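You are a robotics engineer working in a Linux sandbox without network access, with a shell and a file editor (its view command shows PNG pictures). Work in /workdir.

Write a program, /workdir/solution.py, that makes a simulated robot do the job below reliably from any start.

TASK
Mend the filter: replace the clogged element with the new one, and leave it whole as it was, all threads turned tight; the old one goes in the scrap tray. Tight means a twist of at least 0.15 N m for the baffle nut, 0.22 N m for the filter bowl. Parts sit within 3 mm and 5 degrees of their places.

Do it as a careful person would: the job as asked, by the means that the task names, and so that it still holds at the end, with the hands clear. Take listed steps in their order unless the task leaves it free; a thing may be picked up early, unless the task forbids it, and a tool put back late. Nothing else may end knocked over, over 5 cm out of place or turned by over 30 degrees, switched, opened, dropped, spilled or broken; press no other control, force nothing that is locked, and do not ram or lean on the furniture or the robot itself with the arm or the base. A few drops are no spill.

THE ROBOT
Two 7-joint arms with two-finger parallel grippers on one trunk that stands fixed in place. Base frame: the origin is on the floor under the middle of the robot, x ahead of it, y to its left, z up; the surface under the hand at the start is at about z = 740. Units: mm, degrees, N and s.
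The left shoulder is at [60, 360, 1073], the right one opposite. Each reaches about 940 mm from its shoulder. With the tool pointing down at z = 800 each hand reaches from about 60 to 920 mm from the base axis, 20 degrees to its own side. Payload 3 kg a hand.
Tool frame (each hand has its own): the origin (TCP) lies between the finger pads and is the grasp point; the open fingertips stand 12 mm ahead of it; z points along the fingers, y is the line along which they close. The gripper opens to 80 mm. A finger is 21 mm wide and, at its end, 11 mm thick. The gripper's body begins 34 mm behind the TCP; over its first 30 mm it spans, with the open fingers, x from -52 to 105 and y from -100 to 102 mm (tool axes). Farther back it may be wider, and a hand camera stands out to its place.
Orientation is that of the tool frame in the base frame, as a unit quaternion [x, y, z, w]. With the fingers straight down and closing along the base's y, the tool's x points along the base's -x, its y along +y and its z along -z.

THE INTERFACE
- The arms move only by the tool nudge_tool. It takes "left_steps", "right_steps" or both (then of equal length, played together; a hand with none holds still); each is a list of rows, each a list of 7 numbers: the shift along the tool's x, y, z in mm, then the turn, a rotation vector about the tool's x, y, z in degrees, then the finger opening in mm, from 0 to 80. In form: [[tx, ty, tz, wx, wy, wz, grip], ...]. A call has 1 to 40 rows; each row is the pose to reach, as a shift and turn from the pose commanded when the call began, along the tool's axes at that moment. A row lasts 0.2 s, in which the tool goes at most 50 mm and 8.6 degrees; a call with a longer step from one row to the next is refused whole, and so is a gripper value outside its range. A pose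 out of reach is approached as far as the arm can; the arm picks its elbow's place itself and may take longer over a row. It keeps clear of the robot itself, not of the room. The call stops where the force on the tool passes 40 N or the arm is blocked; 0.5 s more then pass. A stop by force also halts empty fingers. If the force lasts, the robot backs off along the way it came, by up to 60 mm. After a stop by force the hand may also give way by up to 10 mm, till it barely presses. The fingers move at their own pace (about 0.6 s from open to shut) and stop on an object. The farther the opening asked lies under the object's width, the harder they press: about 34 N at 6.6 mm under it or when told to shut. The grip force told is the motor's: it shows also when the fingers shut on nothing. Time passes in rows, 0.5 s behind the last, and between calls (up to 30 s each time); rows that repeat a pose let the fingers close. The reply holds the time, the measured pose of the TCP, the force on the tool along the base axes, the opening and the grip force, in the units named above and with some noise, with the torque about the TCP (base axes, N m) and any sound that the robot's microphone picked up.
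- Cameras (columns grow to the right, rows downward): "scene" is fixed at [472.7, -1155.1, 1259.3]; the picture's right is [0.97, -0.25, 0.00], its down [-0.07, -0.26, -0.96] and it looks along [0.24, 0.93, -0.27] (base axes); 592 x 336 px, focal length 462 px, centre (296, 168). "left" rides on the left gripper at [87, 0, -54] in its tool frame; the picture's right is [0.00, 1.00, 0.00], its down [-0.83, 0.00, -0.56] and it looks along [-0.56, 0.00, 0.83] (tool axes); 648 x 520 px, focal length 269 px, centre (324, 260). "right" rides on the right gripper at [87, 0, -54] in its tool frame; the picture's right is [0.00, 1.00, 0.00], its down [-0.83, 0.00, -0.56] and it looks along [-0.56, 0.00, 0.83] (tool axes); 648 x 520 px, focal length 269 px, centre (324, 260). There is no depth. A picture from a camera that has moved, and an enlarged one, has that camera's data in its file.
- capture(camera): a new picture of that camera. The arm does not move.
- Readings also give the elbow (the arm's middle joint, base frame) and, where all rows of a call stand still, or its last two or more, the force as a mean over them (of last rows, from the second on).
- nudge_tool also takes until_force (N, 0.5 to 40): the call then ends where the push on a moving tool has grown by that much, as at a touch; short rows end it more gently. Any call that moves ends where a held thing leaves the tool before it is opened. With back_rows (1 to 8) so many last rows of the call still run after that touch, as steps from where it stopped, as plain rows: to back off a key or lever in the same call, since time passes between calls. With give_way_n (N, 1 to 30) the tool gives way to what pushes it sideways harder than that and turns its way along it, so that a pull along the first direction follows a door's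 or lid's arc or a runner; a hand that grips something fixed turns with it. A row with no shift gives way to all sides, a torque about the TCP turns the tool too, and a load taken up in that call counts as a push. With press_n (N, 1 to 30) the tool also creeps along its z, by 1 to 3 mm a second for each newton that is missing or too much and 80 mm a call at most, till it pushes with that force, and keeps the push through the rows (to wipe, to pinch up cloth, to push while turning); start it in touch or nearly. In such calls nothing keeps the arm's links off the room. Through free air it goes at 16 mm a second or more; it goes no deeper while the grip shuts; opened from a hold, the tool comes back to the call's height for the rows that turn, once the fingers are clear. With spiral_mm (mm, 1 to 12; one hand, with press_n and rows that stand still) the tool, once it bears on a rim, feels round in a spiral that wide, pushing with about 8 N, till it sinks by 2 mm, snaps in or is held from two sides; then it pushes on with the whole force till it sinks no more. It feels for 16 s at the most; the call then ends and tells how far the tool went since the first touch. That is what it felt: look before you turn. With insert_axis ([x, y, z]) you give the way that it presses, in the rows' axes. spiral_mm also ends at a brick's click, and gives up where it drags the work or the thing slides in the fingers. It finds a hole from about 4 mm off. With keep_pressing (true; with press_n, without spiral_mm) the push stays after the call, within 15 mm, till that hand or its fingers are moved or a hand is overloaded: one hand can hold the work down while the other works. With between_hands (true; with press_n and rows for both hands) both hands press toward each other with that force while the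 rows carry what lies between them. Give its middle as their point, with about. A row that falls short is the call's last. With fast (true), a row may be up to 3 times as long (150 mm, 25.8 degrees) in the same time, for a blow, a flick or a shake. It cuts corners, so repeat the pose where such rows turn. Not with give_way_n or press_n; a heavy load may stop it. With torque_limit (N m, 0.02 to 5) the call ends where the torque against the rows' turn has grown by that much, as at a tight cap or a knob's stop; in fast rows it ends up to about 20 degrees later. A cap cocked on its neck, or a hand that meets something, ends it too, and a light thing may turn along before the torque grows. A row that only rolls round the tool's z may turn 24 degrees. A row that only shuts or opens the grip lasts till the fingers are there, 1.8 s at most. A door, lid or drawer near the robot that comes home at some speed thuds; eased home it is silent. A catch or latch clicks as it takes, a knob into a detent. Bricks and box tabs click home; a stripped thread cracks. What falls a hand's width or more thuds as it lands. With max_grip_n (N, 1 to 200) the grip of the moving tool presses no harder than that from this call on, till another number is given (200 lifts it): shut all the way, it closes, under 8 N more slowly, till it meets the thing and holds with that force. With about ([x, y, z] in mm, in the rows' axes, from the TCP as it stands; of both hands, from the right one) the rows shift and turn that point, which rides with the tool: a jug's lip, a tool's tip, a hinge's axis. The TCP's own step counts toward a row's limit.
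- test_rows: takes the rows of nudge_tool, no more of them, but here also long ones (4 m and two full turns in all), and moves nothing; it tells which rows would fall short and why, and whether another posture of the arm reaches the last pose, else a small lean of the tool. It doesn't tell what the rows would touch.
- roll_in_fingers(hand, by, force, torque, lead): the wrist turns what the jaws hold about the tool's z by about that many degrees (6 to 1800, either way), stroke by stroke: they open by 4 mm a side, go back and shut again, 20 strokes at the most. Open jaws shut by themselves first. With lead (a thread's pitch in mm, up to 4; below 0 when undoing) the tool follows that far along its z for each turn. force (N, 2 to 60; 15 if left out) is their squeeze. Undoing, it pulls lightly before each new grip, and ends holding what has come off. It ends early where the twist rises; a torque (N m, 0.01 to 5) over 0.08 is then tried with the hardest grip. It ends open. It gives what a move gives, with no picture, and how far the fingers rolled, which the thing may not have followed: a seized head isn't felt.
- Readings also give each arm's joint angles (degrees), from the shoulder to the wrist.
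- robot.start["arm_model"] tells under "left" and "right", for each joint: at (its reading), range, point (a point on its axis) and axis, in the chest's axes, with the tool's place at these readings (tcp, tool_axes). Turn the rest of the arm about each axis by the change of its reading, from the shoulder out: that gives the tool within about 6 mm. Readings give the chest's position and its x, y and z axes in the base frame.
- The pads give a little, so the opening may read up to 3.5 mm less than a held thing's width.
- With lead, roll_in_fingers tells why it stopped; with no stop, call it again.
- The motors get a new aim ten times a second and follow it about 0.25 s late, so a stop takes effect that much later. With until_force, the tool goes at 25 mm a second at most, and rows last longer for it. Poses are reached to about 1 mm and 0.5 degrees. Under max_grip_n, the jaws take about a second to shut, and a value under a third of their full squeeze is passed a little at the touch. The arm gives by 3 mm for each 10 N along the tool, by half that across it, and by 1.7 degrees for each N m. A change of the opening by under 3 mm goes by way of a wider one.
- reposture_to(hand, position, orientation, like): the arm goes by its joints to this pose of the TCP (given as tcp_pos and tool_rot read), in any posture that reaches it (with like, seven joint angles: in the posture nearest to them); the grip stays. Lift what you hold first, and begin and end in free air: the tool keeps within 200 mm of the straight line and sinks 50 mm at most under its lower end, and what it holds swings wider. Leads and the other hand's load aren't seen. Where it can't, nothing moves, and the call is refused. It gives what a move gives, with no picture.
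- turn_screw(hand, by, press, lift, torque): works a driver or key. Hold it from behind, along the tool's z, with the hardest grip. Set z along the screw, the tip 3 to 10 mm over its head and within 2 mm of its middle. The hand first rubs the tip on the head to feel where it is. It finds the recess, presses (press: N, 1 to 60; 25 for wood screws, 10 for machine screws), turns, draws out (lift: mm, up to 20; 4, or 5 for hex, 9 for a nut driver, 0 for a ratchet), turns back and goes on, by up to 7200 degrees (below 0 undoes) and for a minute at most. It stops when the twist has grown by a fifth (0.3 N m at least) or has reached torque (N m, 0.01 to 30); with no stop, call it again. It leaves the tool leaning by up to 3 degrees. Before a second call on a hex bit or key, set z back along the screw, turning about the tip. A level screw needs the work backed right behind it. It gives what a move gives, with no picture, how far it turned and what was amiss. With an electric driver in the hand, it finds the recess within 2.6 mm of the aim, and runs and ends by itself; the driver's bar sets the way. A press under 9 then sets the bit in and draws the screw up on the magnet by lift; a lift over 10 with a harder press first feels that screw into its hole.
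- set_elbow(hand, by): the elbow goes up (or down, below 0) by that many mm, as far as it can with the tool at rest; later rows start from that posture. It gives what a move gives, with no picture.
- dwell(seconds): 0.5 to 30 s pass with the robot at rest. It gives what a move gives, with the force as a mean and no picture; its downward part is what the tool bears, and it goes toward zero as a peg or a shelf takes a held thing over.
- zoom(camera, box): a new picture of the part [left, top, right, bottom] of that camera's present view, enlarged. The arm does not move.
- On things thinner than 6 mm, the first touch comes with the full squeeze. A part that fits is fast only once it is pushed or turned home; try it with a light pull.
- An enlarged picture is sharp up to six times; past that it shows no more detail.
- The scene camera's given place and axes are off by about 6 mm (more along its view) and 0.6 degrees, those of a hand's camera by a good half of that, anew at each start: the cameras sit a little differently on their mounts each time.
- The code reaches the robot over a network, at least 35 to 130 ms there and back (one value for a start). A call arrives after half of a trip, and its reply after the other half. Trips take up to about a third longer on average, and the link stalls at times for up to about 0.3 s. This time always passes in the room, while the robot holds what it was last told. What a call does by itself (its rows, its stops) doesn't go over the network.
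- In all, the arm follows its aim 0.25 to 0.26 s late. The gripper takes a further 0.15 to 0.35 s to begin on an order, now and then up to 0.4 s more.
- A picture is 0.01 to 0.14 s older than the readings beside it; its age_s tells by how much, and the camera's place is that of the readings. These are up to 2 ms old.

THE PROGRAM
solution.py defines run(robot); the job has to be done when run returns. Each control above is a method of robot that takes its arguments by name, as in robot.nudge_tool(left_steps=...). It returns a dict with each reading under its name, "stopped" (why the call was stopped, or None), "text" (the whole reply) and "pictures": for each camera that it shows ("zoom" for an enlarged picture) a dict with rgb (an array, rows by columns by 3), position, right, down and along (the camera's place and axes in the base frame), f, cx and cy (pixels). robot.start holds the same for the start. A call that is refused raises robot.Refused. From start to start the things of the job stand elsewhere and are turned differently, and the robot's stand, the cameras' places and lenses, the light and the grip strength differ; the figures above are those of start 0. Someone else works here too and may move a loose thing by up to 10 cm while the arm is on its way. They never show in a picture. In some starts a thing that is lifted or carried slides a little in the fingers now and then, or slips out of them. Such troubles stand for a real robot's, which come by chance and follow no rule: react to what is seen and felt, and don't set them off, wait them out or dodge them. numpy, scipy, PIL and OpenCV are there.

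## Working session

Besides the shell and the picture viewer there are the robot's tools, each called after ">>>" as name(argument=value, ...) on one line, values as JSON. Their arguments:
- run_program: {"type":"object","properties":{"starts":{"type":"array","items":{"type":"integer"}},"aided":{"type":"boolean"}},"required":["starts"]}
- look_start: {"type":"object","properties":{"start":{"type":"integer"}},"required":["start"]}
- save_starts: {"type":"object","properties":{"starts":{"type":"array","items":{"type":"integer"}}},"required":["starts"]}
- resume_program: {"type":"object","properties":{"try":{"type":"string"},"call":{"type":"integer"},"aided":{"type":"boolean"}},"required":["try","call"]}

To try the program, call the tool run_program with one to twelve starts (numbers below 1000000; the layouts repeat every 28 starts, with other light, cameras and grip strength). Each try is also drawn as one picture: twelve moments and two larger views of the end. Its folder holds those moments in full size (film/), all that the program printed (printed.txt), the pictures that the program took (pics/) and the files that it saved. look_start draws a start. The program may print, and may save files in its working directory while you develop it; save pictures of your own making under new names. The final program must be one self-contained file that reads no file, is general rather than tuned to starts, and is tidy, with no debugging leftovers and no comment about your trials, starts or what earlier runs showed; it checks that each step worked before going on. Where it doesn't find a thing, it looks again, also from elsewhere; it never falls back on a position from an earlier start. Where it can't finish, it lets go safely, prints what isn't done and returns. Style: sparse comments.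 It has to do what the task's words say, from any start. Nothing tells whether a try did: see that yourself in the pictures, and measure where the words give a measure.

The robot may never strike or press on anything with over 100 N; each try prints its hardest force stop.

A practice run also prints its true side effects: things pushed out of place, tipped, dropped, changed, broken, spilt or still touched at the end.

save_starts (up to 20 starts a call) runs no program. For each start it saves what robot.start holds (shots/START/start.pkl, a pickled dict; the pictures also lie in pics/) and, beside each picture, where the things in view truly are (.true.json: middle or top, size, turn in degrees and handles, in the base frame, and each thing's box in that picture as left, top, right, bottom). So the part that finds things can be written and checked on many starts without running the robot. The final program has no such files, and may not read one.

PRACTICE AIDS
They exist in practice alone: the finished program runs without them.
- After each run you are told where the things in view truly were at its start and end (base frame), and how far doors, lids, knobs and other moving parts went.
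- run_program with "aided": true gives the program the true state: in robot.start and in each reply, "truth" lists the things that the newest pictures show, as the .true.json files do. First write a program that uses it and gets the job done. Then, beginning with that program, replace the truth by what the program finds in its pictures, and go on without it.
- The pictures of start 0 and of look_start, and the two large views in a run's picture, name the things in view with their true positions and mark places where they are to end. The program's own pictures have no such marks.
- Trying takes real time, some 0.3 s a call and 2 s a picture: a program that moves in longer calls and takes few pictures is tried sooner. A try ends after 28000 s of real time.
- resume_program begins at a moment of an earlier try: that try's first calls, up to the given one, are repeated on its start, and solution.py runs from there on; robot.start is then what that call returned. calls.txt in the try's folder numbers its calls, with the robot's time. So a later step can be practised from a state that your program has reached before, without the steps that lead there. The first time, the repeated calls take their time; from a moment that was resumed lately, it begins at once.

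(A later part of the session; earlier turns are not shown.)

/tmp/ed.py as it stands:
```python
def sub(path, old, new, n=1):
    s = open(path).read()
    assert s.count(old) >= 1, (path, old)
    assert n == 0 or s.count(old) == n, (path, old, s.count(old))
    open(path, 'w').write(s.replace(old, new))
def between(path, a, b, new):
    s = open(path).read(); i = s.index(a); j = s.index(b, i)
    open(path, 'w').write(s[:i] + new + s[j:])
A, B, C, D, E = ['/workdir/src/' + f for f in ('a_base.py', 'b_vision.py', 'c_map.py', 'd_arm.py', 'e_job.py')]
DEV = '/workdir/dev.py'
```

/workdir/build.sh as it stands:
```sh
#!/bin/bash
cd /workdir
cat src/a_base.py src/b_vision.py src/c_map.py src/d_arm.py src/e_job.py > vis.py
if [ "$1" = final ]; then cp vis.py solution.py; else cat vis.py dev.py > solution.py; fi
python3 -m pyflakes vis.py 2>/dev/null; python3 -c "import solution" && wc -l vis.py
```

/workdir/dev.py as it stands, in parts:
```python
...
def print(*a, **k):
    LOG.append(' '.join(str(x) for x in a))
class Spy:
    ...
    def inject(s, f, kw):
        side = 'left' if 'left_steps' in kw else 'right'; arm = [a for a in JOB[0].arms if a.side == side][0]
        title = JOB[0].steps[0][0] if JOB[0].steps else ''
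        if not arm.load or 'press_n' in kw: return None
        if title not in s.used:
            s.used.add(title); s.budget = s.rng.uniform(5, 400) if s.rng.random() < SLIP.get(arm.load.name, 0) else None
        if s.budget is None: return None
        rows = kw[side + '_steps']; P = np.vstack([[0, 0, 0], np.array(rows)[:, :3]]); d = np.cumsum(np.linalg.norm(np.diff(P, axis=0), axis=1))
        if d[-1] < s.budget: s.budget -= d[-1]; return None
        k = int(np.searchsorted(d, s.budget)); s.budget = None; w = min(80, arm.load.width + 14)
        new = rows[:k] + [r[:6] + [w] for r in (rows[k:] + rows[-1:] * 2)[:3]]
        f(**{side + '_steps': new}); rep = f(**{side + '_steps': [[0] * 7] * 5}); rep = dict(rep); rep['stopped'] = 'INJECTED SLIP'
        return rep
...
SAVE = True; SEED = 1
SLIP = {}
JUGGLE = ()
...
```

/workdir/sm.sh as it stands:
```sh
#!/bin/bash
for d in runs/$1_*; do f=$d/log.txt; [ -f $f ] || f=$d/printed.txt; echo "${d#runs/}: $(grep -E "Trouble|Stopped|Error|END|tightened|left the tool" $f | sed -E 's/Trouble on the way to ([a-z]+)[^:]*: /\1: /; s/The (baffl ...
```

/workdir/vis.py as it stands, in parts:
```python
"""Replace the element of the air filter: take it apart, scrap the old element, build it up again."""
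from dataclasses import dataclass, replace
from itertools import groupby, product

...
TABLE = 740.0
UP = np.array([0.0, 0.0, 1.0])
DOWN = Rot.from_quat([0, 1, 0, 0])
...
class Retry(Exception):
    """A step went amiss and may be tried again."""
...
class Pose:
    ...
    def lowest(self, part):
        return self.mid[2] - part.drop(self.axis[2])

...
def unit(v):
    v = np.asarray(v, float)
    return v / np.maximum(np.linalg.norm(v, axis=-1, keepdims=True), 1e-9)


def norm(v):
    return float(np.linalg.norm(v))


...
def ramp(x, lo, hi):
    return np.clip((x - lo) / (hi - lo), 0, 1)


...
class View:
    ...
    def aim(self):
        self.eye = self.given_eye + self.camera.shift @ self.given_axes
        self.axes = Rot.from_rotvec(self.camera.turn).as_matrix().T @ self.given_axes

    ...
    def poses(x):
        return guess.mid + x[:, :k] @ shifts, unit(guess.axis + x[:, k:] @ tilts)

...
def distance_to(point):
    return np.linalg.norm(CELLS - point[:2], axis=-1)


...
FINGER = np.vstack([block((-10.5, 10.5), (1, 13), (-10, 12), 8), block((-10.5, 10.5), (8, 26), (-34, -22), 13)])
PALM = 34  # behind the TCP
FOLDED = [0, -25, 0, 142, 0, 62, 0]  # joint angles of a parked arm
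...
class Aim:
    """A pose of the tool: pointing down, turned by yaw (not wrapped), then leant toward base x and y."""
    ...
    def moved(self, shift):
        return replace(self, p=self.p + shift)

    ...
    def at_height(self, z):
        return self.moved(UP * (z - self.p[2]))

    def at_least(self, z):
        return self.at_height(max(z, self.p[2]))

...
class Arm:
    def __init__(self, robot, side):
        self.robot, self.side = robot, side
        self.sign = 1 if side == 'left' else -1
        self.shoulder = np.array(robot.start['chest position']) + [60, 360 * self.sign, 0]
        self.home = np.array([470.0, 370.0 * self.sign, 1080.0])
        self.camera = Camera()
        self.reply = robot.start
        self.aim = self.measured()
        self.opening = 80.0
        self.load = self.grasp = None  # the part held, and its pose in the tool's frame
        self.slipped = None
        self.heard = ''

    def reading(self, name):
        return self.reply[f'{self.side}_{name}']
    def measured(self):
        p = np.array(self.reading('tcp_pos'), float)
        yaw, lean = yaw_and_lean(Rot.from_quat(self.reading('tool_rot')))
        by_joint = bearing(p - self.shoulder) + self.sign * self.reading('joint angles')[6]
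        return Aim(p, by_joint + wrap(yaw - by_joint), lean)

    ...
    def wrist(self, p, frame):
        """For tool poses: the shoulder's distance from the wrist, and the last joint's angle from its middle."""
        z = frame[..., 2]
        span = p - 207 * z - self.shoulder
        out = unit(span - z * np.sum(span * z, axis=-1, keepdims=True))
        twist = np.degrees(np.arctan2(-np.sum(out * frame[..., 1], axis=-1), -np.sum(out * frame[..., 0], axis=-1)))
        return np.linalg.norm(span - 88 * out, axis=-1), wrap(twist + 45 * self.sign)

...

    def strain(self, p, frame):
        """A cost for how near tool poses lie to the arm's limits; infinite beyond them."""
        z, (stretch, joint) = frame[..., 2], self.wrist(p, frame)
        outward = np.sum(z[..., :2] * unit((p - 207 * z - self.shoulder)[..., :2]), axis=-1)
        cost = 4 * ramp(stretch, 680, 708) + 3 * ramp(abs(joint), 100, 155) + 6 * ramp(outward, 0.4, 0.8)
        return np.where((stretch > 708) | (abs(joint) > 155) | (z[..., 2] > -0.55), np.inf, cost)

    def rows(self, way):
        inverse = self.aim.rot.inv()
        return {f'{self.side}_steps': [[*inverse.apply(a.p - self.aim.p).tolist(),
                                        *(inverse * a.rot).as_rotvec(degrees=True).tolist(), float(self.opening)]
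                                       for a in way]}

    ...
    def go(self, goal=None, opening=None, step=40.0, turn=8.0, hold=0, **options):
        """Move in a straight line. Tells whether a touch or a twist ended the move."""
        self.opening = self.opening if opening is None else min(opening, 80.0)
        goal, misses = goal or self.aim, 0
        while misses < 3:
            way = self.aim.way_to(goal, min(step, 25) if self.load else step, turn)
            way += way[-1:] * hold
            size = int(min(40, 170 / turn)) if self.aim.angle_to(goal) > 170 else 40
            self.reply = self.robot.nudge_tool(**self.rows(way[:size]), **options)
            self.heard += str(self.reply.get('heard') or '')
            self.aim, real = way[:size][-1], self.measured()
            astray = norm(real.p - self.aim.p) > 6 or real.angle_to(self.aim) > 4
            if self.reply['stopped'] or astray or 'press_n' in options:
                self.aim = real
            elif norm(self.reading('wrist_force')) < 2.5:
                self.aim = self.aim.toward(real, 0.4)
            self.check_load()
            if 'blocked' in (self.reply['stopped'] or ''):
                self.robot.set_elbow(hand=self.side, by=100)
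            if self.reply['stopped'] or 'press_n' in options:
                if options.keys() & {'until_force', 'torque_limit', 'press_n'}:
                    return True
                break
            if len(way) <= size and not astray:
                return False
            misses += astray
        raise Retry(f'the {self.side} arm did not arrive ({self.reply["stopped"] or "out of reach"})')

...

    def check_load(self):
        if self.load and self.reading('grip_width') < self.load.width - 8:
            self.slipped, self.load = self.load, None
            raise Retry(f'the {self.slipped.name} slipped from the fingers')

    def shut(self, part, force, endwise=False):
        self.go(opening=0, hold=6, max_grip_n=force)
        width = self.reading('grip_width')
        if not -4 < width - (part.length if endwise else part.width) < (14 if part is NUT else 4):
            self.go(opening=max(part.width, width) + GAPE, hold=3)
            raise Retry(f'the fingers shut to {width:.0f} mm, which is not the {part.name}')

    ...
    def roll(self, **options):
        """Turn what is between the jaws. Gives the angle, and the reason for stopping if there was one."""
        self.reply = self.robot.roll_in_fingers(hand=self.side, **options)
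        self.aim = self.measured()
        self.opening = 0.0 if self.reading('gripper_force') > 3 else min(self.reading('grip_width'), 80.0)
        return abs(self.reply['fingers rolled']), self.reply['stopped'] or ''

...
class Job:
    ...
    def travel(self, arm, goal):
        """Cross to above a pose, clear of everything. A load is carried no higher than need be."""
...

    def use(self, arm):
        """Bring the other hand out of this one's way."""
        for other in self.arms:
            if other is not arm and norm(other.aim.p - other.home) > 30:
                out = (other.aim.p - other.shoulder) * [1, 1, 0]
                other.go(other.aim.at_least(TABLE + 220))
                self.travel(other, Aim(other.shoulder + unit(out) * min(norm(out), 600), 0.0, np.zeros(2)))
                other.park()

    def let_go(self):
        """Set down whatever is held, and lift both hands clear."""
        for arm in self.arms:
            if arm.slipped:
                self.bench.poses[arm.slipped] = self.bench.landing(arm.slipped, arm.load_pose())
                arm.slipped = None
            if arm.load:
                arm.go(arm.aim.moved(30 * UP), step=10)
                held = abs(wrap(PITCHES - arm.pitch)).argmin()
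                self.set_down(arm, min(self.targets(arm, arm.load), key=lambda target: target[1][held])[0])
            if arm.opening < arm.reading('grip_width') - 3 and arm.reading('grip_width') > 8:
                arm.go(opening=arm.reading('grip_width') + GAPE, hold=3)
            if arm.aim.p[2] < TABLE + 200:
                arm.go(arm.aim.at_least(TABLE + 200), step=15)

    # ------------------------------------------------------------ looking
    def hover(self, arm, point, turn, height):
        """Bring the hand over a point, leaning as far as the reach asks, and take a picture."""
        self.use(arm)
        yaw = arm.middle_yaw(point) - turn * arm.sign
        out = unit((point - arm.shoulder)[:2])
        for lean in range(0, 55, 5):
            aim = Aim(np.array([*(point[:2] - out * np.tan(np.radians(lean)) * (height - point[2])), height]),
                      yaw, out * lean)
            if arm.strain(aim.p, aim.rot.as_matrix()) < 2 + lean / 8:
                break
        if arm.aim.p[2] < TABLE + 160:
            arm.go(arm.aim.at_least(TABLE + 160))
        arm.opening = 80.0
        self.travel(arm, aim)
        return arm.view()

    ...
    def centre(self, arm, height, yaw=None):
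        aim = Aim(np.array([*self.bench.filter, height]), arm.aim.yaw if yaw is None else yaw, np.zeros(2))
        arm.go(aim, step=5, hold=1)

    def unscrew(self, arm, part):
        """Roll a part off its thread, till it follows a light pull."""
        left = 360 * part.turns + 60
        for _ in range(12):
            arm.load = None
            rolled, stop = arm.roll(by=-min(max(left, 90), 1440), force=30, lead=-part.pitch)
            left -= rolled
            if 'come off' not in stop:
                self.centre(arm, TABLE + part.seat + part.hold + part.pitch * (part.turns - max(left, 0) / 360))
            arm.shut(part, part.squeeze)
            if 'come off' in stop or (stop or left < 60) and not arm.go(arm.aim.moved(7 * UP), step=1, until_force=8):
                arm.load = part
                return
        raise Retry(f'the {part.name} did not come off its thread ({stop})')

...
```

```bash
cd /workdir && cat > /tmp/p4.py <<'E'
import sys; sys.path.insert(0,'/tmp')
from ed import *
sub(A, "from dataclasses import dataclass, replace\n", "from contextlib import suppress\nfrom dataclasses import dataclass, replace\n")
sub(D, """        self.slipped = None
        self.heard = ''
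""", """        self.slipped = None
        self.stuck = False
        self.heard = ''
""")
between(D, "    def strain(self, p, frame):", "    def rows(self, way):", '''    def strain(self, p, frame):
        """A cost for how near tool poses lie to the arm's limits or the other hand's home; infinite beyond them."""
        z, (stretch, joint) = frame[..., 2], self.wrist(p, frame)
        wrist = p - WRIST * z
        outward = np.sum(z[..., :2] * unit((wrist - self.shoulder)[..., :2]), axis=-1)
        apart = np.linalg.norm(wrist[..., :2] - self.home[:2] * [1, -1], axis=-1)
        cost = (4 * ramp(stretch, 680, 708) + 3 * ramp(abs(joint), 100, 155) + 6 * ramp(outward, 0.4, 0.8)
                + 8 * ramp(apart, 300, 220))
        return np.where((stretch > 708) | (abs(joint) > 155) | (z[..., 2] > -0.55) | (apart < 220), np.inf, cost)

''')
sub(D, "span = p - 207 * z - self.shoulder", "span = p - WRIST * z - self.shoulder")
sub(D, "PALM = 34  # behind the TCP", "PALM, WRIST = 34, 207  # behind the TCP")
between(D, """        raise Retry(f'the {self.side} arm did not arrive""", "    def check_load(self):", '''        self.stuck = True
        raise Retry(f'the {self.side} arm did not arrive ({self.reply["stopped"] or "out of reach"})')

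    def rise(self, height):
        """Lift the empty hand to a height, or as far as it goes."""
        if self.aim.p[2] < height - 2:
            with suppress(Retry):
                self.go(self.aim.at_height(height), step=25)

    def park(self):
        """Draw back by the joints, which also brings a stray elbow in."""
        try:
            self.reply = self.robot.reposture_to(hand=self.side, position=self.home.tolist(),
                                                 orientation=DOWN.as_quat().tolist(), like=FOLDED)
        except self.robot.Refused as refusal:
            raise Retry(f'the {self.side} arm cannot draw back ({refusal})')
        self.aim, self.stuck = self.measured(), False

''')
between(E, "    def use(self, arm):", "    def let_go(self):", '''    def put_away(self, arm):
        out = (arm.aim.p - arm.shoulder) * [1, 1, 0]
        arm.rise(TABLE + 220)
        try:
            self.travel(arm, Aim(arm.shoulder + unit(out) * min(norm(out), 600), 0.0, np.zeros(2)))
        except Retry:
            if arm.aim.p[2] < TABLE + 180:
                raise
        arm.park()

    def use(self, arm):
        """Bring the other hand out of this one's way."""
        for other in self.arms:
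            if other is not arm and norm(other.aim.p - other.home) > 30:
                self.put_away(other)

''')
sub(E, """            if arm.aim.p[2] < TABLE + 200:
                arm.go(arm.aim.at_least(TABLE + 200), step=15)
""", """            arm.rise(TABLE + 200)
            if arm.stuck:
                self.put_away(arm)
""")
sub(E, """        if arm.aim.p[2] < TABLE + 160:
            arm.go(arm.aim.at_least(TABLE + 160))
""", """        arm.rise(TABLE + 160)
""")
E
python3 /tmp/p4.py && ./build.sh && awk 'length>120' vis.py; grep -n "207" vis.py; cat > /tmp/probe.py <<'E'

def run(robot):
    np.set_printoptions(precision=1, suppress=True, linewidth=200)
    job = Job(robot); arm = job.arms[1]
    job.bench.fixed[:] = TABLE; job.bench.filter = np.array([730., -90]); job.bench.fixed[distance_to(job.bench.filter) < 50] = 860
    def show(t):
        r = arm.reply; m = arm.measured()
        print(t, m.p, round(m.yaw), m.lean, r['left_joint angles'], r['left_elbow'], arm.stuck)
    show('start'); job.let_go(); show('let go'); job.use(None); show('use')
E
cat vis.py /tmp/probe.py > solution.py
```

```text
1408 vis.py
636:PALM, WRIST = 34, 207  # behind the TCP
```

>>> resume_program(try="046_start6033", call=192)

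```text
start 6033: the program ran to its end; ended at 577 s after 5 calls; force stops 0; side effects: none; picture: runs/049_start6033/film.png
truly, at the start (base frame, mm): new element middle [652.0, -104.0, 752.0], turned 80.0 degrees; baffle nut middle [730.0, -90.0, 852.0], turned -90.0 degrees; filter bowl middle [730.0, -90.0, 847.0], turned -90.0 degrees; bowl guard middle [730.0, -90.0, 834.0], turned -90.0 degrees; clogged element middle [730.0, -90.0, 824.0], turned -90.0 degrees; flt scrap top [830.0, 100.0, 744.0], turned -90.0 degrees; spares block middle [820.0, -270.0, 751.0], turned -90.0 degrees; black barrel middle [802.0, -473.0, 809.0], turned 0.0 degrees; front cap middle [689.0, -485.0, 766.0], turned -90.0 degrees
truly, at the end (base frame, mm): new element middle [585.0, -156.0, 758.0], turned -37.0 degrees; baffle nut middle [587.0, -34.0, 749.0], turned -68.0 degrees; filter bowl middle [665.0, 62.0, 791.0], turned -75.0 degrees; bowl guard middle [681.0, -251.0, 778.0], turned -89.0 degrees; clogged element middle [830.0, 97.0, 762.0], turned -89.0 degrees; flt scrap top [830.0, 100.0, 744.0], turned -90.0 degrees; front cap middle [689.0, -485.0, 766.0], turned -90.0 degrees; buffer ring middle [695.0, -555.0, 766.0], turned 0.0 degrees; black barrel middle [802.0, -473.0, 809.0], turned 0.0 degrees; barrel board middle [740.0, -510.0, 752.0], turned -90.0 degrees
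start [ 545.7 -180.8  952.7] -150 [46.9 27.1] [62.2, 41.3, -4.1, 83.3, -57.0, 68.6, -62.5] [191.3, 126.0, 1256.1] False
let go [ 545.7 -180.8  952.7] -150 [46.9 27.1] [62.2, 41.3, -4.1, 83.3, -57.0, 68.6, -62.5] [191.3, 126.0, 1256.1] False
use [ 469.   370.7 1079.9] 0 [-0.1 -0.1] [-0.1, -24.4, -1.3, 142.5, -0.5, 62.0, -0.9] [5.2, 363.0, 1396.0] False
```

```bash
cd /workdir && ./build.sh && cp -r src src_v6
```

```text
1408 vis.py
```

>>> run_program(starts=[6033,6024,6036,3009], aided=true)

```text
start 6033: the program ran to its end; ended at 1355 s after 568 calls; force stops 0; side effects: none; picture: runs/050_start6033/film.png
truly, at the start (base frame, mm): new element middle [652.0, -104.0, 752.0], turned 80.0 degrees; baffle nut middle [730.0, -90.0, 852.0], turned -90.0 degrees; filter bowl middle [730.0, -90.0, 847.0], turned -90.0 degrees; bowl guard middle [730.0, -90.0, 834.0], turned -90.0 degrees; clogged element middle [730.0, -90.0, 824.0], turned -90.0 degrees; flt scrap top [830.0, 100.0, 744.0], turned -90.0 degrees; spares block middle [820.0, -270.0, 751.0], turned -90.0 degrees; black barrel middle [802.0, -473.0, 809.0], turned 0.0 degrees; front cap middle [689.0, -485.0, 766.0], turned -90.0 degrees
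truly, at the end (base frame, mm): new element middle [731.0, -90.0, 824.0], turned -114.0 degrees; baffle nut middle [730.0, -90.0, 852.0], turned 160.0 degrees; filter bowl middle [730.0, -90.0, 848.0], turned -75.0 degrees; bowl guard middle [730.0, -90.0, 834.0], turned -89.0 degrees; clogged element middle [830.0, 98.0, 762.0], turned -88.0 degrees; flt scrap top [830.0, 100.0, 744.0], turned -90.0 degrees; front cap middle [689.0, -485.0, 766.0], turned -90.0 degrees; buffer ring middle [695.0, -555.0, 766.0], turned 0.0 degrees; black barrel middle [802.0, -473.0, 809.0], turned 0.0 degrees; barrel board middle [740.0, -510.0, 752.0], turned -90.0 degrees

start 6024: the program ran to its end; ended at 1358 s after 620 calls; force stops 0; side effects: none; picture: runs/050_start6024/film.png
truly, at the start (base frame, mm): new element middle [796.0, -113.0, 758.0], turned -145.0 degrees; baffle nut middle [730.0, -90.0, 852.0], turned -90.0 degrees; filter bowl middle [730.0, -90.0, 847.0], turned -90.0 degrees; bowl guard middle [730.0, -90.0, 834.0], turned -90.0 degrees; clogged element middle [730.0, -90.0, 824.0], turned -90.0 degrees; flt scrap top [830.0, 100.0, 744.0], turned -90.0 degrees; front cap middle [689.0, -485.0, 766.0], turned -90.0 degrees; scrap tray middle [830.0, 100.0, 755.0], turned -90.0 degrees; black barrel middle [802.0, -473.0, 809.0], turned 0.0 degrees; spares block middle [820.0, -270.0, 751.0], turned -90.0 degrees; buffer ring middle [695.0, -555.0, 766.0], turned 0.0 degrees; barrel board middle [740.0, -510.0, 752.0], turned -90.0 degrees; piston rod middle [802.0, -552.0, 843.0], turned 0.0 degrees
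truly, at the end (base frame, mm): new element middle [731.0, -90.0, 824.0], turned -174.0 degrees; baffle nut middle [730.0, -90.0, 852.0], turned -157.0 degrees; filter bowl middle [730.0, -90.0, 848.0], turned -75.0 degrees; bowl guard middle [730.0, -90.0, 834.0], turned -89.0 degrees; clogged element middle [834.0, 100.0, 762.0], turned -91.0 degrees; flt scrap top [830.0, 100.0, 744.0], turned -90.0 degrees; front cap middle [689.0, -485.0, 766.0], turned -90.0 degrees; buffer ring middle [695.0, -555.0, 766.0], turned 0.0 degrees; black barrel middle [802.0, -473.0, 809.0], turned 0.0 degrees; barrel board middle [740.0, -510.0, 752.0], turned -90.0 degrees

start 6036: the program ran to its end; ended at 1418 s after 610 calls; force stops 0; side effects: none; picture: runs/050_start6036/film.png
truly, at the start (base frame, mm): new element middle [651.0, -177.0, 752.0], turned -111.0 degrees; baffle nut middle [730.0, -40.0, 852.0], turned -90.0 degrees; filter bowl middle [730.0, -40.0, 847.0], turned -90.0 degrees; bowl guard middle [730.0, -40.0, 834.0], turned -90.0 degrees; clogged element middle [730.0, -40.0, 824.0], turned -90.0 degrees; flt scrap top [830.0, 150.0, 744.0], turned -90.0 degrees; spares block middle [722.0, -194.0, 751.0], turned -116.0 degrees; front cap middle [689.0, -435.0, 766.0], turned -90.0 degrees; black barrel middle [802.0, -423.0, 809.0], turned 0.0 degrees; buffer ring middle [695.0, -505.0, 766.0], turned 0.0 degrees; barrel board middle [740.0, -460.0, 752.0], turned -90.0 degrees; piston rod middle [802.0, -502.0, 843.0], turned 0.0 degrees
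truly, at the end (base frame, mm): new element middle [730.0, -40.0, 824.0], turned 110.0 degrees; baffle nut middle [730.0, -40.0, 852.0], turned -130.0 degrees; filter bowl middle [730.0, -40.0, 847.0], turned 164.0 degrees; bowl guard middle [730.0, -40.0, 834.0], turned -91.0 degrees; clogged element middle [829.0, 148.0, 762.0], turned -89.0 degrees; flt scrap top [830.0, 150.0, 744.0], turned -90.0 degrees; front cap middle [689.0, -435.0, 766.0], turned -90.0 degrees; buffer ring middle [695.0, -505.0, 766.0], turned 0.0 degrees; black barrel middle [802.0, -423.0, 809.0], turned 0.0 degrees; barrel board middle [740.0, -460.0, 752.0], turned -90.0 degrees

start 3009: the program ran to its end; ended at 1608 s after 608 calls; force stops 0; side effects: none; picture: runs/050_start3009/film.png
truly, at the start (base frame, mm): new element middle [652.0, -104.0, 752.0], turned 80.0 degrees; baffle nut middle [730.0, -90.0, 852.0], turned -90.0 degrees; filter bowl middle [730.0, -90.0, 847.0], turned -90.0 degrees; bowl guard middle [730.0, -90.0, 834.0], turned -90.0 degrees; clogged element middle [730.0, -90.0, 824.0], turned -90.0 degrees; flt scrap top [830.0, 100.0, 744.0], turned -90.0 degrees; scrap tray middle [830.0, 100.0, 755.0], turned -90.0 degrees
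truly, at the end (base frame, mm): new element middle [730.0, -90.0, 824.0], turned -114.0 degrees; baffle nut middle [730.0, -90.0, 852.0], turned -50.0 degrees; filter bowl middle [730.0, -90.0, 847.0], turned -7.0 degrees; bowl guard middle [730.0, -90.0, 834.0], turned -89.0 degrees; clogged element middle [832.0, 100.0, 762.0], turned -89.0 degrees; flt scrap top [830.0, 100.0, 744.0], turned -90.0 degrees; front cap middle [689.0, -485.0, 766.0], turned -90.0 degrees; buffer ring middle [695.0, -555.0, 766.0], turned 0.0 degrees; black barrel middle [802.0, -473.0, 809.0], turned 0.0 degrees
```

```bash
cd /workdir && N=$(ls runs | tail -1 | cut -c1-3); ./sm.sh $N; grep -h -A1 "plan new element" runs/${N}_*/log.txt | grep plan | cut -c1-170; grep -B3 "passed its limit" runs/${N}_*/log.txt | cut -c1-200; grep -h "test:" runs/${N}_*/log.txt | cut -c1-140
```

```text
050_start3009: [729.5, -91.5, 953.6] take: filter bowl slipped. [728.9, -88.8, 953.6] take: filter bowl slipped. nut 0.21 bowl 0.39 END t 1608.1 elbows [363. 417.  41.  44.] 
050_start6024: fit: new element is not where it was. nut 0.20 bowl 0.30 END t 1357.6 elbows [364. 417.  39.  42.] 
050_start6033: nut 0.22 bowl 0.30 END t 1354.9 elbows [366. 424.  40.  44.] 
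050_start6036: [728.0, -40.5, 953.5] take: filter bowl slipped. nut 0.22 bowl 0.34 END t 1417.8 elbows [366. 553.  38.  61.] 
  t912 #244 plan new element right [ 643.1 -102.6  758.1] yaw -10 [29.6 -5.1] h27 o45 -> [590. -50. 758.] spot
  t943 #264 plan new element right [587.1 -50.  767. ] yaw 180 [0. 0.] h27 o48 -> [730.4 -89.9 824. ] goal
  t526 #164 plan new element right [ 796.2 -113.2  767. ] yaw 165 [0. 0.] h27 o48 -> [731.1 -89.7 824. ] goal
  t577 #190 plan new element right [ 885.7 -126.4  767. ] yaw 15 [29.   7.8] h27 o48 -> [731.1 -89.7 824. ] goal
  t545 #164 plan new element right [ 641.5 -103.3  758.1] yaw -10 [29.5 -5.4] h27 o45 -> [ 590. -162.  758.] spot
  t577 #184 plan new element right [ 589.4 -159.7  767. ] yaw 165 [0. 0.] h27 o48 -> [730.1 -90.4 824. ] goal
  t654 #191 plan new element right [ 642.9 -174.   758.3] yaw 158 [ 46.5 -18.4] h27 o45 -> [ 634. -182.  758.] spot
  t688 #210 plan new element right [ 633.5 -183.6  767. ] yaw 75 [0. 0.] h27 o48 -> [729.3 -40.1 824. ] goal
```

```bash
cd /workdir && grep -h -B3 -A3 "left the tool" runs/050_start3009/log.txt runs/050_start6036/log.txt | cut -c1-190; echo; grep -H "left the tool" runs/03[36]_*/log.txt runs/044_*/log.txt runs/02[5-9]_*/log.txt 2>/dev/null | sed -E 's/runs.//; s/.log.txt//' | cut -c1-130 | tail -20
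```

```text
   t207 r [729.8, -90.2, 870.0] w69.4 F[0, 0, 0]  ['fingers rolled: -791.0']
   t246 r [729.6, -90.1, 876.2] w69.8 F[0, 0, 0]  ['fingers rolled: -349.0']
  t253 deliver [666.4  64.  811. ] yaw 180 [ 0.1 -0. ]
   t256 r [729.5, -91.5, 953.6] w9.6 F[0, -1, 0] row 3: the held thing left the tool 
Trouble on the way to take off the filter bowl: the filter bowl slipped from the fingers.
  t273 examine filter bowl [730.4 -89.9 847. ] t0 s0.00 -> [730.2 -89.8 853.8] t0 s0.93 T[730, -90, 854] t0 y-30
  t273 LOCATED filter bowl [730.2 -89.8 853.8] t0 s0.93 axis [  0.   0. 100.] T[730, -90, 854] t0 y-30
--
   t404 r [730.4, -89.3, 881.6] w69.1 F[0, 0, 0]  ['fingers rolled: -611.0']
   t449 r [730.7, -91.1, 871.5] w70.9 F[0, 0, 0] it turns too hard, or the strokes slip, at about 1.14 N m ['fingers rolled: -88.0']
  t456 deliver [666.1  64.1 811. ] yaw 30 [0.1 0. ]
   t458 r [728.9, -88.8, 953.6] w28.9 F[0, 0, -1] row 3: the held thing left the tool 
Trouble on the way to take off the filter bowl: the filter bowl slipped from the fingers.
  t470 examine filter bowl [730.4 -89.9 847. ] t0 s0.00 -> [729.6 -89.3 854.1] t0 s0.92 T[730, -90, 853] t0 y-12
  t470 LOCATED filter bowl [729.6 -89.3 854.1] t0 s0.92 axis [  0.   0. 100.] T[730, -90, 853] t0 y-12
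--
   t204 r [729.9, -40.1, 872.6] w68.4 F[0, 0, 0]  ['fingers rolled: -791.0']
   t242 r [730.4, -40.3, 871.9] w68.6 F[0, 0, 0]  ['fingers rolled: -349.0']
  t250 deliver [ 791.7 -267.8  811. ] yaw 150 [ 0. -0.]
   t252 r [728.0, -40.5, 953.5] w10.7 F[0, 0, 0] row 3: the held thing left the tool 
Trouble on the way to take off the filter bowl: the filter bowl slipped from the fingers.
  t269 examine filter bowl [729.3 -40.1 847. ] t0 s0.00 -> [729.1 -40.4 853.3] t0 s0.87 T[730, -40, 854] t0 y-28
  t269 LOCATED filter bowl [729.1 -40.4 853.3] t0 s0.87 axis [  0.   0. 100.] T[730, -40, 854] t0 y-28

033_start13:   t230 r [727.5, -90.5, 919.9] w19.3 F[0, 0, 2] row 3: the held thing left the tool 
033_start4:   t90 r [727.7, -91.9, 994.0] w21.5 F[0, 0, 0] row 5: the held thing left the tool 
033_start8:   t501 l [791.2, 74.4, 859.4] w10.5 F[0, 0, 0] row 4: the held thing left the tool ['heard: thud']
036_start2012:   t501 l [772.1, 94.1, 854.5] w5.3 F[0, 1, 0] row 3: the held thing left the tool 
025_start1:   t1496 r [730.0, -89.3, 916.9] w23.0 F[-1, 0, 0] row 3: the held thing left the tool 
025_start6:   t91 r [681.2, -250.5, 992.5] w23.5 F[0, 0, 0] row 8: the held thing left the tool ['heard: thud, thud, thud']
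026_start1:   t245 r [719.1, -65.6, 954.0] w15.7 F[-1, 1, 0] row 3: the held thing left the tool 
026_start9:   t1566 r [730.7, -92.0, 972.8] w25.3 F[0, 0, 0] row 4: the held thing left the tool 
```

```bash
cd /workdir && for f in runs/03[36]_*/log.txt runs/044_*/log.txt runs/050_*/log.txt; do awk '/Done: take off the bowl guard/{p=1} /Done: take off the filter bowl/{p=0} p' $f | grep -E "rolled|left the tool|touch|slipped from" | sed -E "s/ +t[0-9]+ [rl] \[[0-9.]+, [-0-9.]+, ([0-9.]+)\] w([0-9.]+) F\[[^]]*\] ?/z\1 /; s/\['fingers rolled: (-?[0-9]+).*/\1/; s/it has come off its thread and is still held/OFF/; s/Trouble.*/SLIP/; s/row [0-9]+: //; s/the held thing left the tool/LEFT/; s/it turns too hard.*N m/HARD/" | tr '\n' '|' | sed "s#^#${f:5:14} #; s/  */ /g"; echo; done | cut -c1-200
```

```text
033_start13/lo z873.6 -791|z878.8 OFF -349|z919.9 LEFT |SLIP|z882.3 -611|z879.5 -529|z811.2 touch |
033_start17/lo z871.3 -811|z878.2 OFF -329|z810.8 touch |
033_start20/lo z872.3 -800|z872.1 -340|z811.1 touch |
033_start24/lo z873.1 -781|z877.0 OFF -350|z810.6 touch |
033_start4/log z870.4 -791|z877.3 OFF -349|z811.0 touch |
033_start8/log z871.3 -811|z872.0 -329|z810.6 touch |
036_start2001/ z870.8 -791|z876.2 OFF -349|z810.7 touch |
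036_start2002/ z872.3 -791|z873.4 -349|SLIP|z885.0 -790|z874.3 -298|z813.4 touch |
036_start2003/ z870.4 -781|z873.2 -359|z811.3 touch |
036_start2004/ z872.2 -791|z870.7 -349|z810.5 touch |
036_start2005/ z872.8 -810|z878.3 OFF -330|z808.5 touch |
036_start2006/ z871.5 -811|z879.2 OFF -329|z812.0 touch |
036_start2007/ z871.7 -781|z876.2 OFF -350|z808.9 touch |
036_start2008/ z869.8 -800|z879.0 OFF -340|z811.7 touch |
036_start2009/ z871.1 -791|z872.9 -349|z819.2 touch |
036_start2010/ z871.5 -790|z878.4 OFF -350|z809.6 touch |
036_start2011/ z871.2 -791|z878.6 OFF -349|z815.0 touch |
036_start2012/ z870.1 -781|z878.1 OFF -350|z810.8 touch |
044_start3004/ z870.6 -811|z872.7 -329|z809.1 touch |
044_start4014/ z873.0 -791|z873.9 -349|z810.3 touch |
044_start4025/ z870.6 -791|z873.8 -349|z810.2 touch |
044_start4028/ z869.9 -781|z880.3 OFF -350|z812.9 touch |
044_start4058/ z870.9 -791|z875.4 OFF -349|z809.9 touch |
044_start4081/ z870.5 -791|z872.1 -349|z811.4 touch |
050_start3009/ z870.0 -791|z876.2 -349|z953.6 LEFT |SLIP|z881.6 -611|z871.5 HARD -88|z953.6 LEFT |SLIP|z882.8 -491|z871.3 HARD -21|z807.1 touch |
050_start6024/ z872.0 -791|z878.1 OFF -349|z811.8 touch |
050_start6033/ z872.3 -791|z873.4 -349|z810.7 touch |
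050_start6036/ z872.6 -791|z871.9 -349|z953.5 LEFT |SLIP|z880.4 OFF -432|z820.0 touch |
```

```bash
cd /workdir && cat > /tmp/p5.py <<'E'
import sys; sys.path.insert(0,'/tmp')
from ed import *
between(E, "        left = 360 * part.turns + 60\n", "        raise Retry(f'the {part.name} did not come off", '''        left, stop = 360 * part.turns + 60, ''
        loose = self.bench.poses[part].lowest(part) > TABLE + part.seat + 0.6 * part.pitch * part.turns
        for _ in range(13):
            if 'come off' in stop or loose and not arm.go(arm.aim.moved(7 * UP), step=1, until_force=8):
                arm.load = part
                return
            arm.load = None
            rolled, stop = arm.roll(by=-min(max(left, 90), 1440), force=30, lead=-part.pitch)
            left -= rolled
            loose = stop or left < 60
            if 'come off' not in stop:
                self.centre(arm, TABLE + part.seat + part.hold + part.pitch * (part.turns - max(left, 0) / 360))
            arm.shut(part, part.squeeze)
''')
sub(DEV, "s.rng.uniform(5, 400)", "s.rng.uniform(*BUDGET)")
sub(DEV, "SLIP = {}", "SLIP = {'filter bowl': 1, 'baffle nut': 1}; BUDGET = (8, 45)")
E
python3 /tmp/p5.py && ./build.sh
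```

```text
1410 vis.py
```

>>> run_program(starts=[3009,6034,5004,6022], aided=true)

```text
start 3009: the program ran to its end; ended at 1741 s after 825 calls; force stops 0; side effects: none; picture: runs/051_start3009/film.png
truly, at the start (base frame, mm): new element middle [652.0, -104.0, 752.0], turned 80.0 degrees; baffle nut middle [730.0, -90.0, 852.0], turned -90.0 degrees; filter bowl middle [730.0, -90.0, 847.0], turned -90.0 degrees; bowl guard middle [730.0, -90.0, 834.0], turned -90.0 degrees; clogged element middle [730.0, -90.0, 824.0], turned -90.0 degrees; flt scrap top [830.0, 100.0, 744.0], turned -90.0 degrees; scrap tray middle [830.0, 100.0, 755.0], turned -90.0 degrees
truly, at the end (base frame, mm): new element middle [730.0, -90.0, 824.0], turned -113.0 degrees; baffle nut middle [730.0, -90.0, 852.0], turned -58.0 degrees; filter bowl middle [730.0, -90.0, 847.0], turned -36.0 degrees; bowl guard middle [730.0, -90.0, 834.0], turned -90.0 degrees; clogged element middle [831.0, 100.0, 762.0], turned -83.0 degrees; flt scrap top [830.0, 100.0, 744.0], turned -90.0 degrees; front cap middle [689.0, -485.0, 766.0], turned -90.0 degrees; buffer ring middle [695.0, -555.0, 766.0], turned 0.0 degrees; black barrel middle [802.0, -473.0, 809.0], turned 0.0 degrees

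start 6034: the program ran to its end; ended at 948 s after 270 calls; force stops 0; side effects: flt baffle on the floor; picture: runs/051_start6034/film.png
truly, at the start (base frame, mm): new element middle [815.0, -52.0, 758.0], turned -150.0 degrees; baffle nut middle [730.0, 10.0, 852.0], turned -90.0 degrees; filter bowl middle [730.0, 10.0, 847.0], turned -90.0 degrees; bowl guard middle [730.0, 10.0, 834.0], turned -90.0 degrees; clogged element middle [730.0, 10.0, 824.0], turned -90.0 degrees; flt scrap top [830.0, 200.0, 744.0], turned -90.0 degrees; black barrel middle [802.0, -373.0, 809.0], turned 0.0 degrees; front cap middle [689.0, -385.0, 766.0], turned -90.0 degrees; spares block middle [820.0, -170.0, 751.0], turned -90.0 degrees; barrel board middle [740.0, -410.0, 752.0], turned -90.0 degrees; piston rod middle [802.0, -452.0, 843.0], turned 0.0 degrees; buffer ring middle [695.0, -455.0, 766.0], turned 0.0 degrees
truly, at the end (base frame, mm): new element middle [815.0, -52.0, 758.0], turned -150.0 degrees; baffle nut middle [231.0, -189.0, 9.0], turned -46.0 degrees; filter bowl middle [612.0, 131.0, 791.0], turned -47.0 degrees; bowl guard middle [700.0, -155.0, 778.0], turned -88.0 degrees; clogged element middle [730.0, 10.0, 824.0], turned -90.0 degrees; flt scrap top [830.0, 200.0, 744.0], turned -90.0 degrees; front cap middle [689.0, -385.0, 766.0], turned -90.0 degrees; buffer ring middle [695.0, -455.0, 766.0], turned 0.0 degrees; black barrel middle [802.0, -373.0, 809.0], turned 0.0 degrees; barrel board middle [740.0, -410.0, 752.0], turned -90.0 degrees; rear cap middle [693.0, -580.0, 837.0], turned -90.0 degrees; piston rod middle [802.0, -452.0, 843.0], turned 0.0 degrees

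start 5004: the program ran to its end; ended at 1808 s after 899 calls; force stops 0; side effects: none; picture: runs/051_start5004/film.png
truly, at the start (base frame, mm): new element middle [685.0, -62.0, 758.0], turned -23.0 degrees; baffle nut middle [730.0, -140.0, 852.0], turned -90.0 degrees; filter bowl middle [730.0, -140.0, 847.0], turned -90.0 degrees; bowl guard middle [730.0, -140.0, 834.0], turned -90.0 degrees; clogged element middle [730.0, -140.0, 824.0], turned -90.0 degrees; flt scrap top [830.0, 50.0, 744.0], turned -90.0 degrees; spares block middle [820.0, -320.0, 751.0], turned -90.0 degrees; black barrel middle [802.0, -523.0, 809.0], turned 0.0 degrees; front cap middle [689.0, -535.0, 766.0], turned -90.0 degrees
truly, at the end (base frame, mm): new element middle [730.0, -139.0, 824.0], turned -9.0 degrees; filter bowl middle [730.0, -140.0, 848.0], turned -20.0 degrees; bowl guard middle [730.0, -140.0, 834.0], turned -89.0 degrees; clogged element middle [829.0, 53.0, 762.0], turned -105.0 degrees; flt scrap top [830.0, 50.0, 744.0], turned -90.0 degrees; front cap middle [689.0, -535.0, 766.0], turned -90.0 degrees

start 6022: the program ran to its end; ended at 1016 s after 291 calls; force stops 0; side effects: flt baffle on the floor; picture: runs/051_start6022/film.png
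truly, at the start (base frame, mm): new element middle [794.0, -71.0, 758.0], turned 174.0 degrees; baffle nut middle [730.0, -40.0, 852.0], turned -90.0 degrees; filter bowl middle [730.0, -40.0, 847.0], turned -90.0 degrees; bowl guard middle [730.0, -40.0, 834.0], turned -90.0 degrees; clogged element middle [730.0, -40.0, 824.0], turned -90.0 degrees; flt scrap top [830.0, 150.0, 744.0], turned -90.0 degrees; scrap tray middle [830.0, 150.0, 755.0], turned -90.0 degrees
truly, at the end (base frame, mm): new element middle [794.0, -71.0, 758.0], turned 174.0 degrees; baffle nut middle [326.0, -1.0, 9.0], turned 38.0 degrees; filter bowl middle [638.0, 99.0, 791.0], turned -28.0 degrees; bowl guard middle [687.0, -199.0, 778.0], turned -90.0 degrees; clogged element middle [730.0, -40.0, 824.0], turned -90.0 degrees; flt scrap top [830.0, 150.0, 744.0], turned -90.0 degrees; front cap middle [689.0, -435.0, 766.0], turned -90.0 degrees; buffer ring middle [695.0, -505.0, 766.0], turned 0.0 degrees; black barrel middle [802.0, -423.0, 809.0], turned 0.0 degrees; barrel board middle [740.0, -460.0, 752.0], turned -90.0 degrees
```

```bash
cd /workdir && N=$(ls runs | tail -1 | cut -c1-3); ./sm.sh $N; for f in runs/${N}_*/log.txt; do awk '/Done: take off the bowl guard/{p=1} /Done: take off the baffle/{p=0} p' $f | grep -E "rolled|INJECTED|touch|LOCATED|Done" | sed -E "s/ +t[0-9]+ [rl] \[[0-9.]+, [-0-9.]+, ([0-9.]+)\] w([0-9.]+) F\[[^]]*\] ?/z\1 /; s/\['fingers rolled: (-?[0-9]+).*/\1/; s/it has come off its thread and is still held/OFF/; s/row [0-9]+: //; s/it turns too hard.*N m/HARD/; s/.*LOCATED [a-z]+ ([a-z]+) (\[[^]]*\]).* (T\[.*\] t[0-9]+).*/\1\2\3/; s/Done.*/D/" | tr '\n' '|' | sed "s/  */ /g"; echo; done | cut -c1-420
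```

```text
051_start3009: take: filter bowl slipped. take: baffle nut slipped. fit: baffle nut is not where it was. fit: baffle nut slipped. nut 0.21 fit: filter bowl slipped. bowl 0.49 END t 1741.1 elbows [364. 449.  47.  47.] 
051_start5004: take: filter bowl slipped. take: baffle nut slipped. fit: baffle nut slipped. nut 0.28 fit: filter bowl slipped. bowl 0.31 END t 1807.6 elbows [367. 435.  38.  88.] 
051_start6022: take: filter bowl slipped. take: baffle nut slipped. Stopped: baffle nut was not found.  END t 1016.0 elbows [366. 427.  41.  45.] 
051_start6034: take: filter bowl slipped. take: baffle nut slipped. Stopped: baffle nut was not found.  END t 947.7 elbows [363. 480.  44.  42.] 
D|z872.6 -790|z877.5 OFF -350|z955.3 INJECTED SLIP |bowl[729.1 -90.3 853.1]T[730, -90, 854] t0|element[ 651.4 -104.5 753.5]T[652, -104, 752] t90|z815.7 touch |D|z862.5 -970|z864.7 -900|z872.2 OFF -350|z896.2 INJECTED SLIP |nut[729.1 -89.9 857.9]T[730, -90, 858] t0|element[ 651.3 -105.9 753.5]T[652, -104, 752] t90|z757.8 touch |
D|z871.3 -801|z872.8 -339|z956.2 INJECTED SLIP |bowl[ 729.9 -139. 853. ]T[730, -140, 854] t0|element[685. -61. 758.]T[685, -62, 758] t0|z809.3 touch |D|z863.6 -801|z865.4 -900|z871.6 OFF -519|z897.9 INJECTED SLIP |nut[ 730.5 -139.4 857.4]T[730, -140, 858] t0|element[686.2 -61.6 758. ]T[685, -62, 758] t0|z758.7 touch |
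D|z870.3 -791|z880.1 OFF -349|z900.1 INJECTED SLIP |bowl[729.6 -39.9 853.9]T[730, -40, 853] t0|element[794.9 -71.7 758. ]T[794, -71, 758] t0|z873.5 touch |z873.9 HARD -42|z807.3 touch |D|z861.0 -801|z865.8 -900|z873.5 OFF -519|z896.1 INJECTED SLIP ['heard: thud']|
D|z870.8 -791|z877.6 OFF -349|z900.0 INJECTED SLIP |bowl[729.8 10.5 852.6]T[730, 10, 853] t0|element[814.4 -52.5 758. ]T[815, -52, 758] t0|z811.8 touch |D|z860.8 -801|z864.2 -900|z869.5 OFF -519|z895.1 INJECTED SLIP ['heard: thud, thud']|
```

```bash
cd /workdir && cat build.sh && ./build.sh final && wc -l solution.py && awk 'length > 120' solution.py | wc -l && python3 -m py_compile solution.py && diff /tmp/final_v5.py solution.py | head -200
```

```text
#!/bin/bash
cd /workdir
cat src/a_base.py src/b_vision.py src/c_map.py src/d_arm.py src/e_job.py > vis.py
if [ "$1" = final ]; then cp vis.py solution.py; else cat vis.py dev.py > solution.py; fi
python3 -m pyflakes vis.py 2>/dev/null; python3 -c "import solution" && wc -l vis.py
1410 vis.py
1410 solution.py
0
1a2
> from contextlib import suppress
635c636
< PALM = 34  # behind the TCP
---
> PALM, WRIST = 34, 207  # behind the TCP
748a750
>         self.stuck = False
767c769
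<         span = p - 207 * z - self.shoulder
---
>         span = p - WRIST * z - self.shoulder
778c780
<         """A cost for how near tool poses lie to the arm's limits; infinite beyond them."""
---
>         """A cost for how near tool poses lie to the arm's limits or the other hand's home; infinite beyond them."""
780,782c782,787
<         outward = np.sum(z[..., :2] * unit((p - 207 * z - self.shoulder)[..., :2]), axis=-1)
<         cost = 4 * ramp(stretch, 680, 708) + 3 * ramp(abs(joint), 100, 155) + 6 * ramp(outward, 0.4, 0.8)
<         return np.where((stretch > 708) | (abs(joint) > 155) | (z[..., 2] > -0.55), np.inf, cost)
---
>         wrist = p - WRIST * z
>         outward = np.sum(z[..., :2] * unit((wrist - self.shoulder)[..., :2]), axis=-1)
>         apart = np.linalg.norm(wrist[..., :2] - self.home[:2] * [1, -1], axis=-1)
>         cost = (4 * ramp(stretch, 680, 708) + 3 * ramp(abs(joint), 100, 155) + 6 * ramp(outward, 0.4, 0.8)
>                 + 8 * ramp(apart, 300, 220))
>         return np.where((stretch > 708) | (abs(joint) > 155) | (z[..., 2] > -0.55) | (apart < 220), np.inf, cost)
822a828
>         self.stuck = True
824a831,836
>     def rise(self, height):
>         """Lift the empty hand to a height, or as far as it goes."""
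>         if self.aim.p[2] < height - 2:
>             with suppress(Retry):
>                 self.go(self.aim.at_height(height), step=25)
> 
827,829c839,844
<         self.reply = self.robot.reposture_to(hand=self.side, position=self.home.tolist(),
<                                              orientation=DOWN.as_quat().tolist(), like=FOLDED)
<         self.aim = self.measured()
---
>         try:
>             self.reply = self.robot.reposture_to(hand=self.side, position=self.home.tolist(),
>                                                  orientation=DOWN.as_quat().tolist(), like=FOLDED)
>         except self.robot.Refused as refusal:
>             raise Retry(f'the {self.side} arm cannot draw back ({refusal})')
>         self.aim, self.stuck = self.measured(), False
978a994,1003
>     def put_away(self, arm):
>         out = (arm.aim.p - arm.shoulder) * [1, 1, 0]
>         arm.rise(TABLE + 220)
>         try:
>             self.travel(arm, Aim(arm.shoulder + unit(out) * min(norm(out), 600), 0.0, np.zeros(2)))
>         except Retry:
>             if arm.aim.p[2] < TABLE + 180:
>                 raise
>         arm.park()
> 
983,986c1008
<                 out = (other.aim.p - other.shoulder) * [1, 1, 0]
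<                 other.go(other.aim.at_least(TABLE + 220))
<                 self.travel(other, Aim(other.shoulder + unit(out) * min(norm(out), 600), 0.0, np.zeros(2)))
<                 other.park()
---
>                 self.put_away(other)
1000,1001c1022,1024
<             if arm.aim.p[2] < TABLE + 200:
<                 arm.go(arm.aim.at_least(TABLE + 200), step=15)
---
>             arm.rise(TABLE + 200)
>             if arm.stuck:
>                 self.put_away(arm)
1015,1016c1038
<         if arm.aim.p[2] < TABLE + 160:
<             arm.go(arm.aim.at_least(TABLE + 160))
---
>         arm.rise(TABLE + 160)
1292,1293c1314,1319
<         left = 360 * part.turns + 60
<         for _ in range(12):
---
>         left, stop = 360 * part.turns + 60, ''
>         loose = self.bench.poses[part].lowest(part) > TABLE + part.seat + 0.6 * part.pitch * part.turns
>         for _ in range(13):
>             if 'come off' in stop or loose and not arm.go(arm.aim.moved(7 * UP), step=1, until_force=8):
>                 arm.load = part
>                 return
1296a1323
>             loose = stop or left < 60
1300,1302d1326
<             if 'come off' in stop or (stop or left < 60) and not arm.go(arm.aim.moved(7 * UP), step=1, until_force=8):
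<                 arm.load = part
<                 return
```

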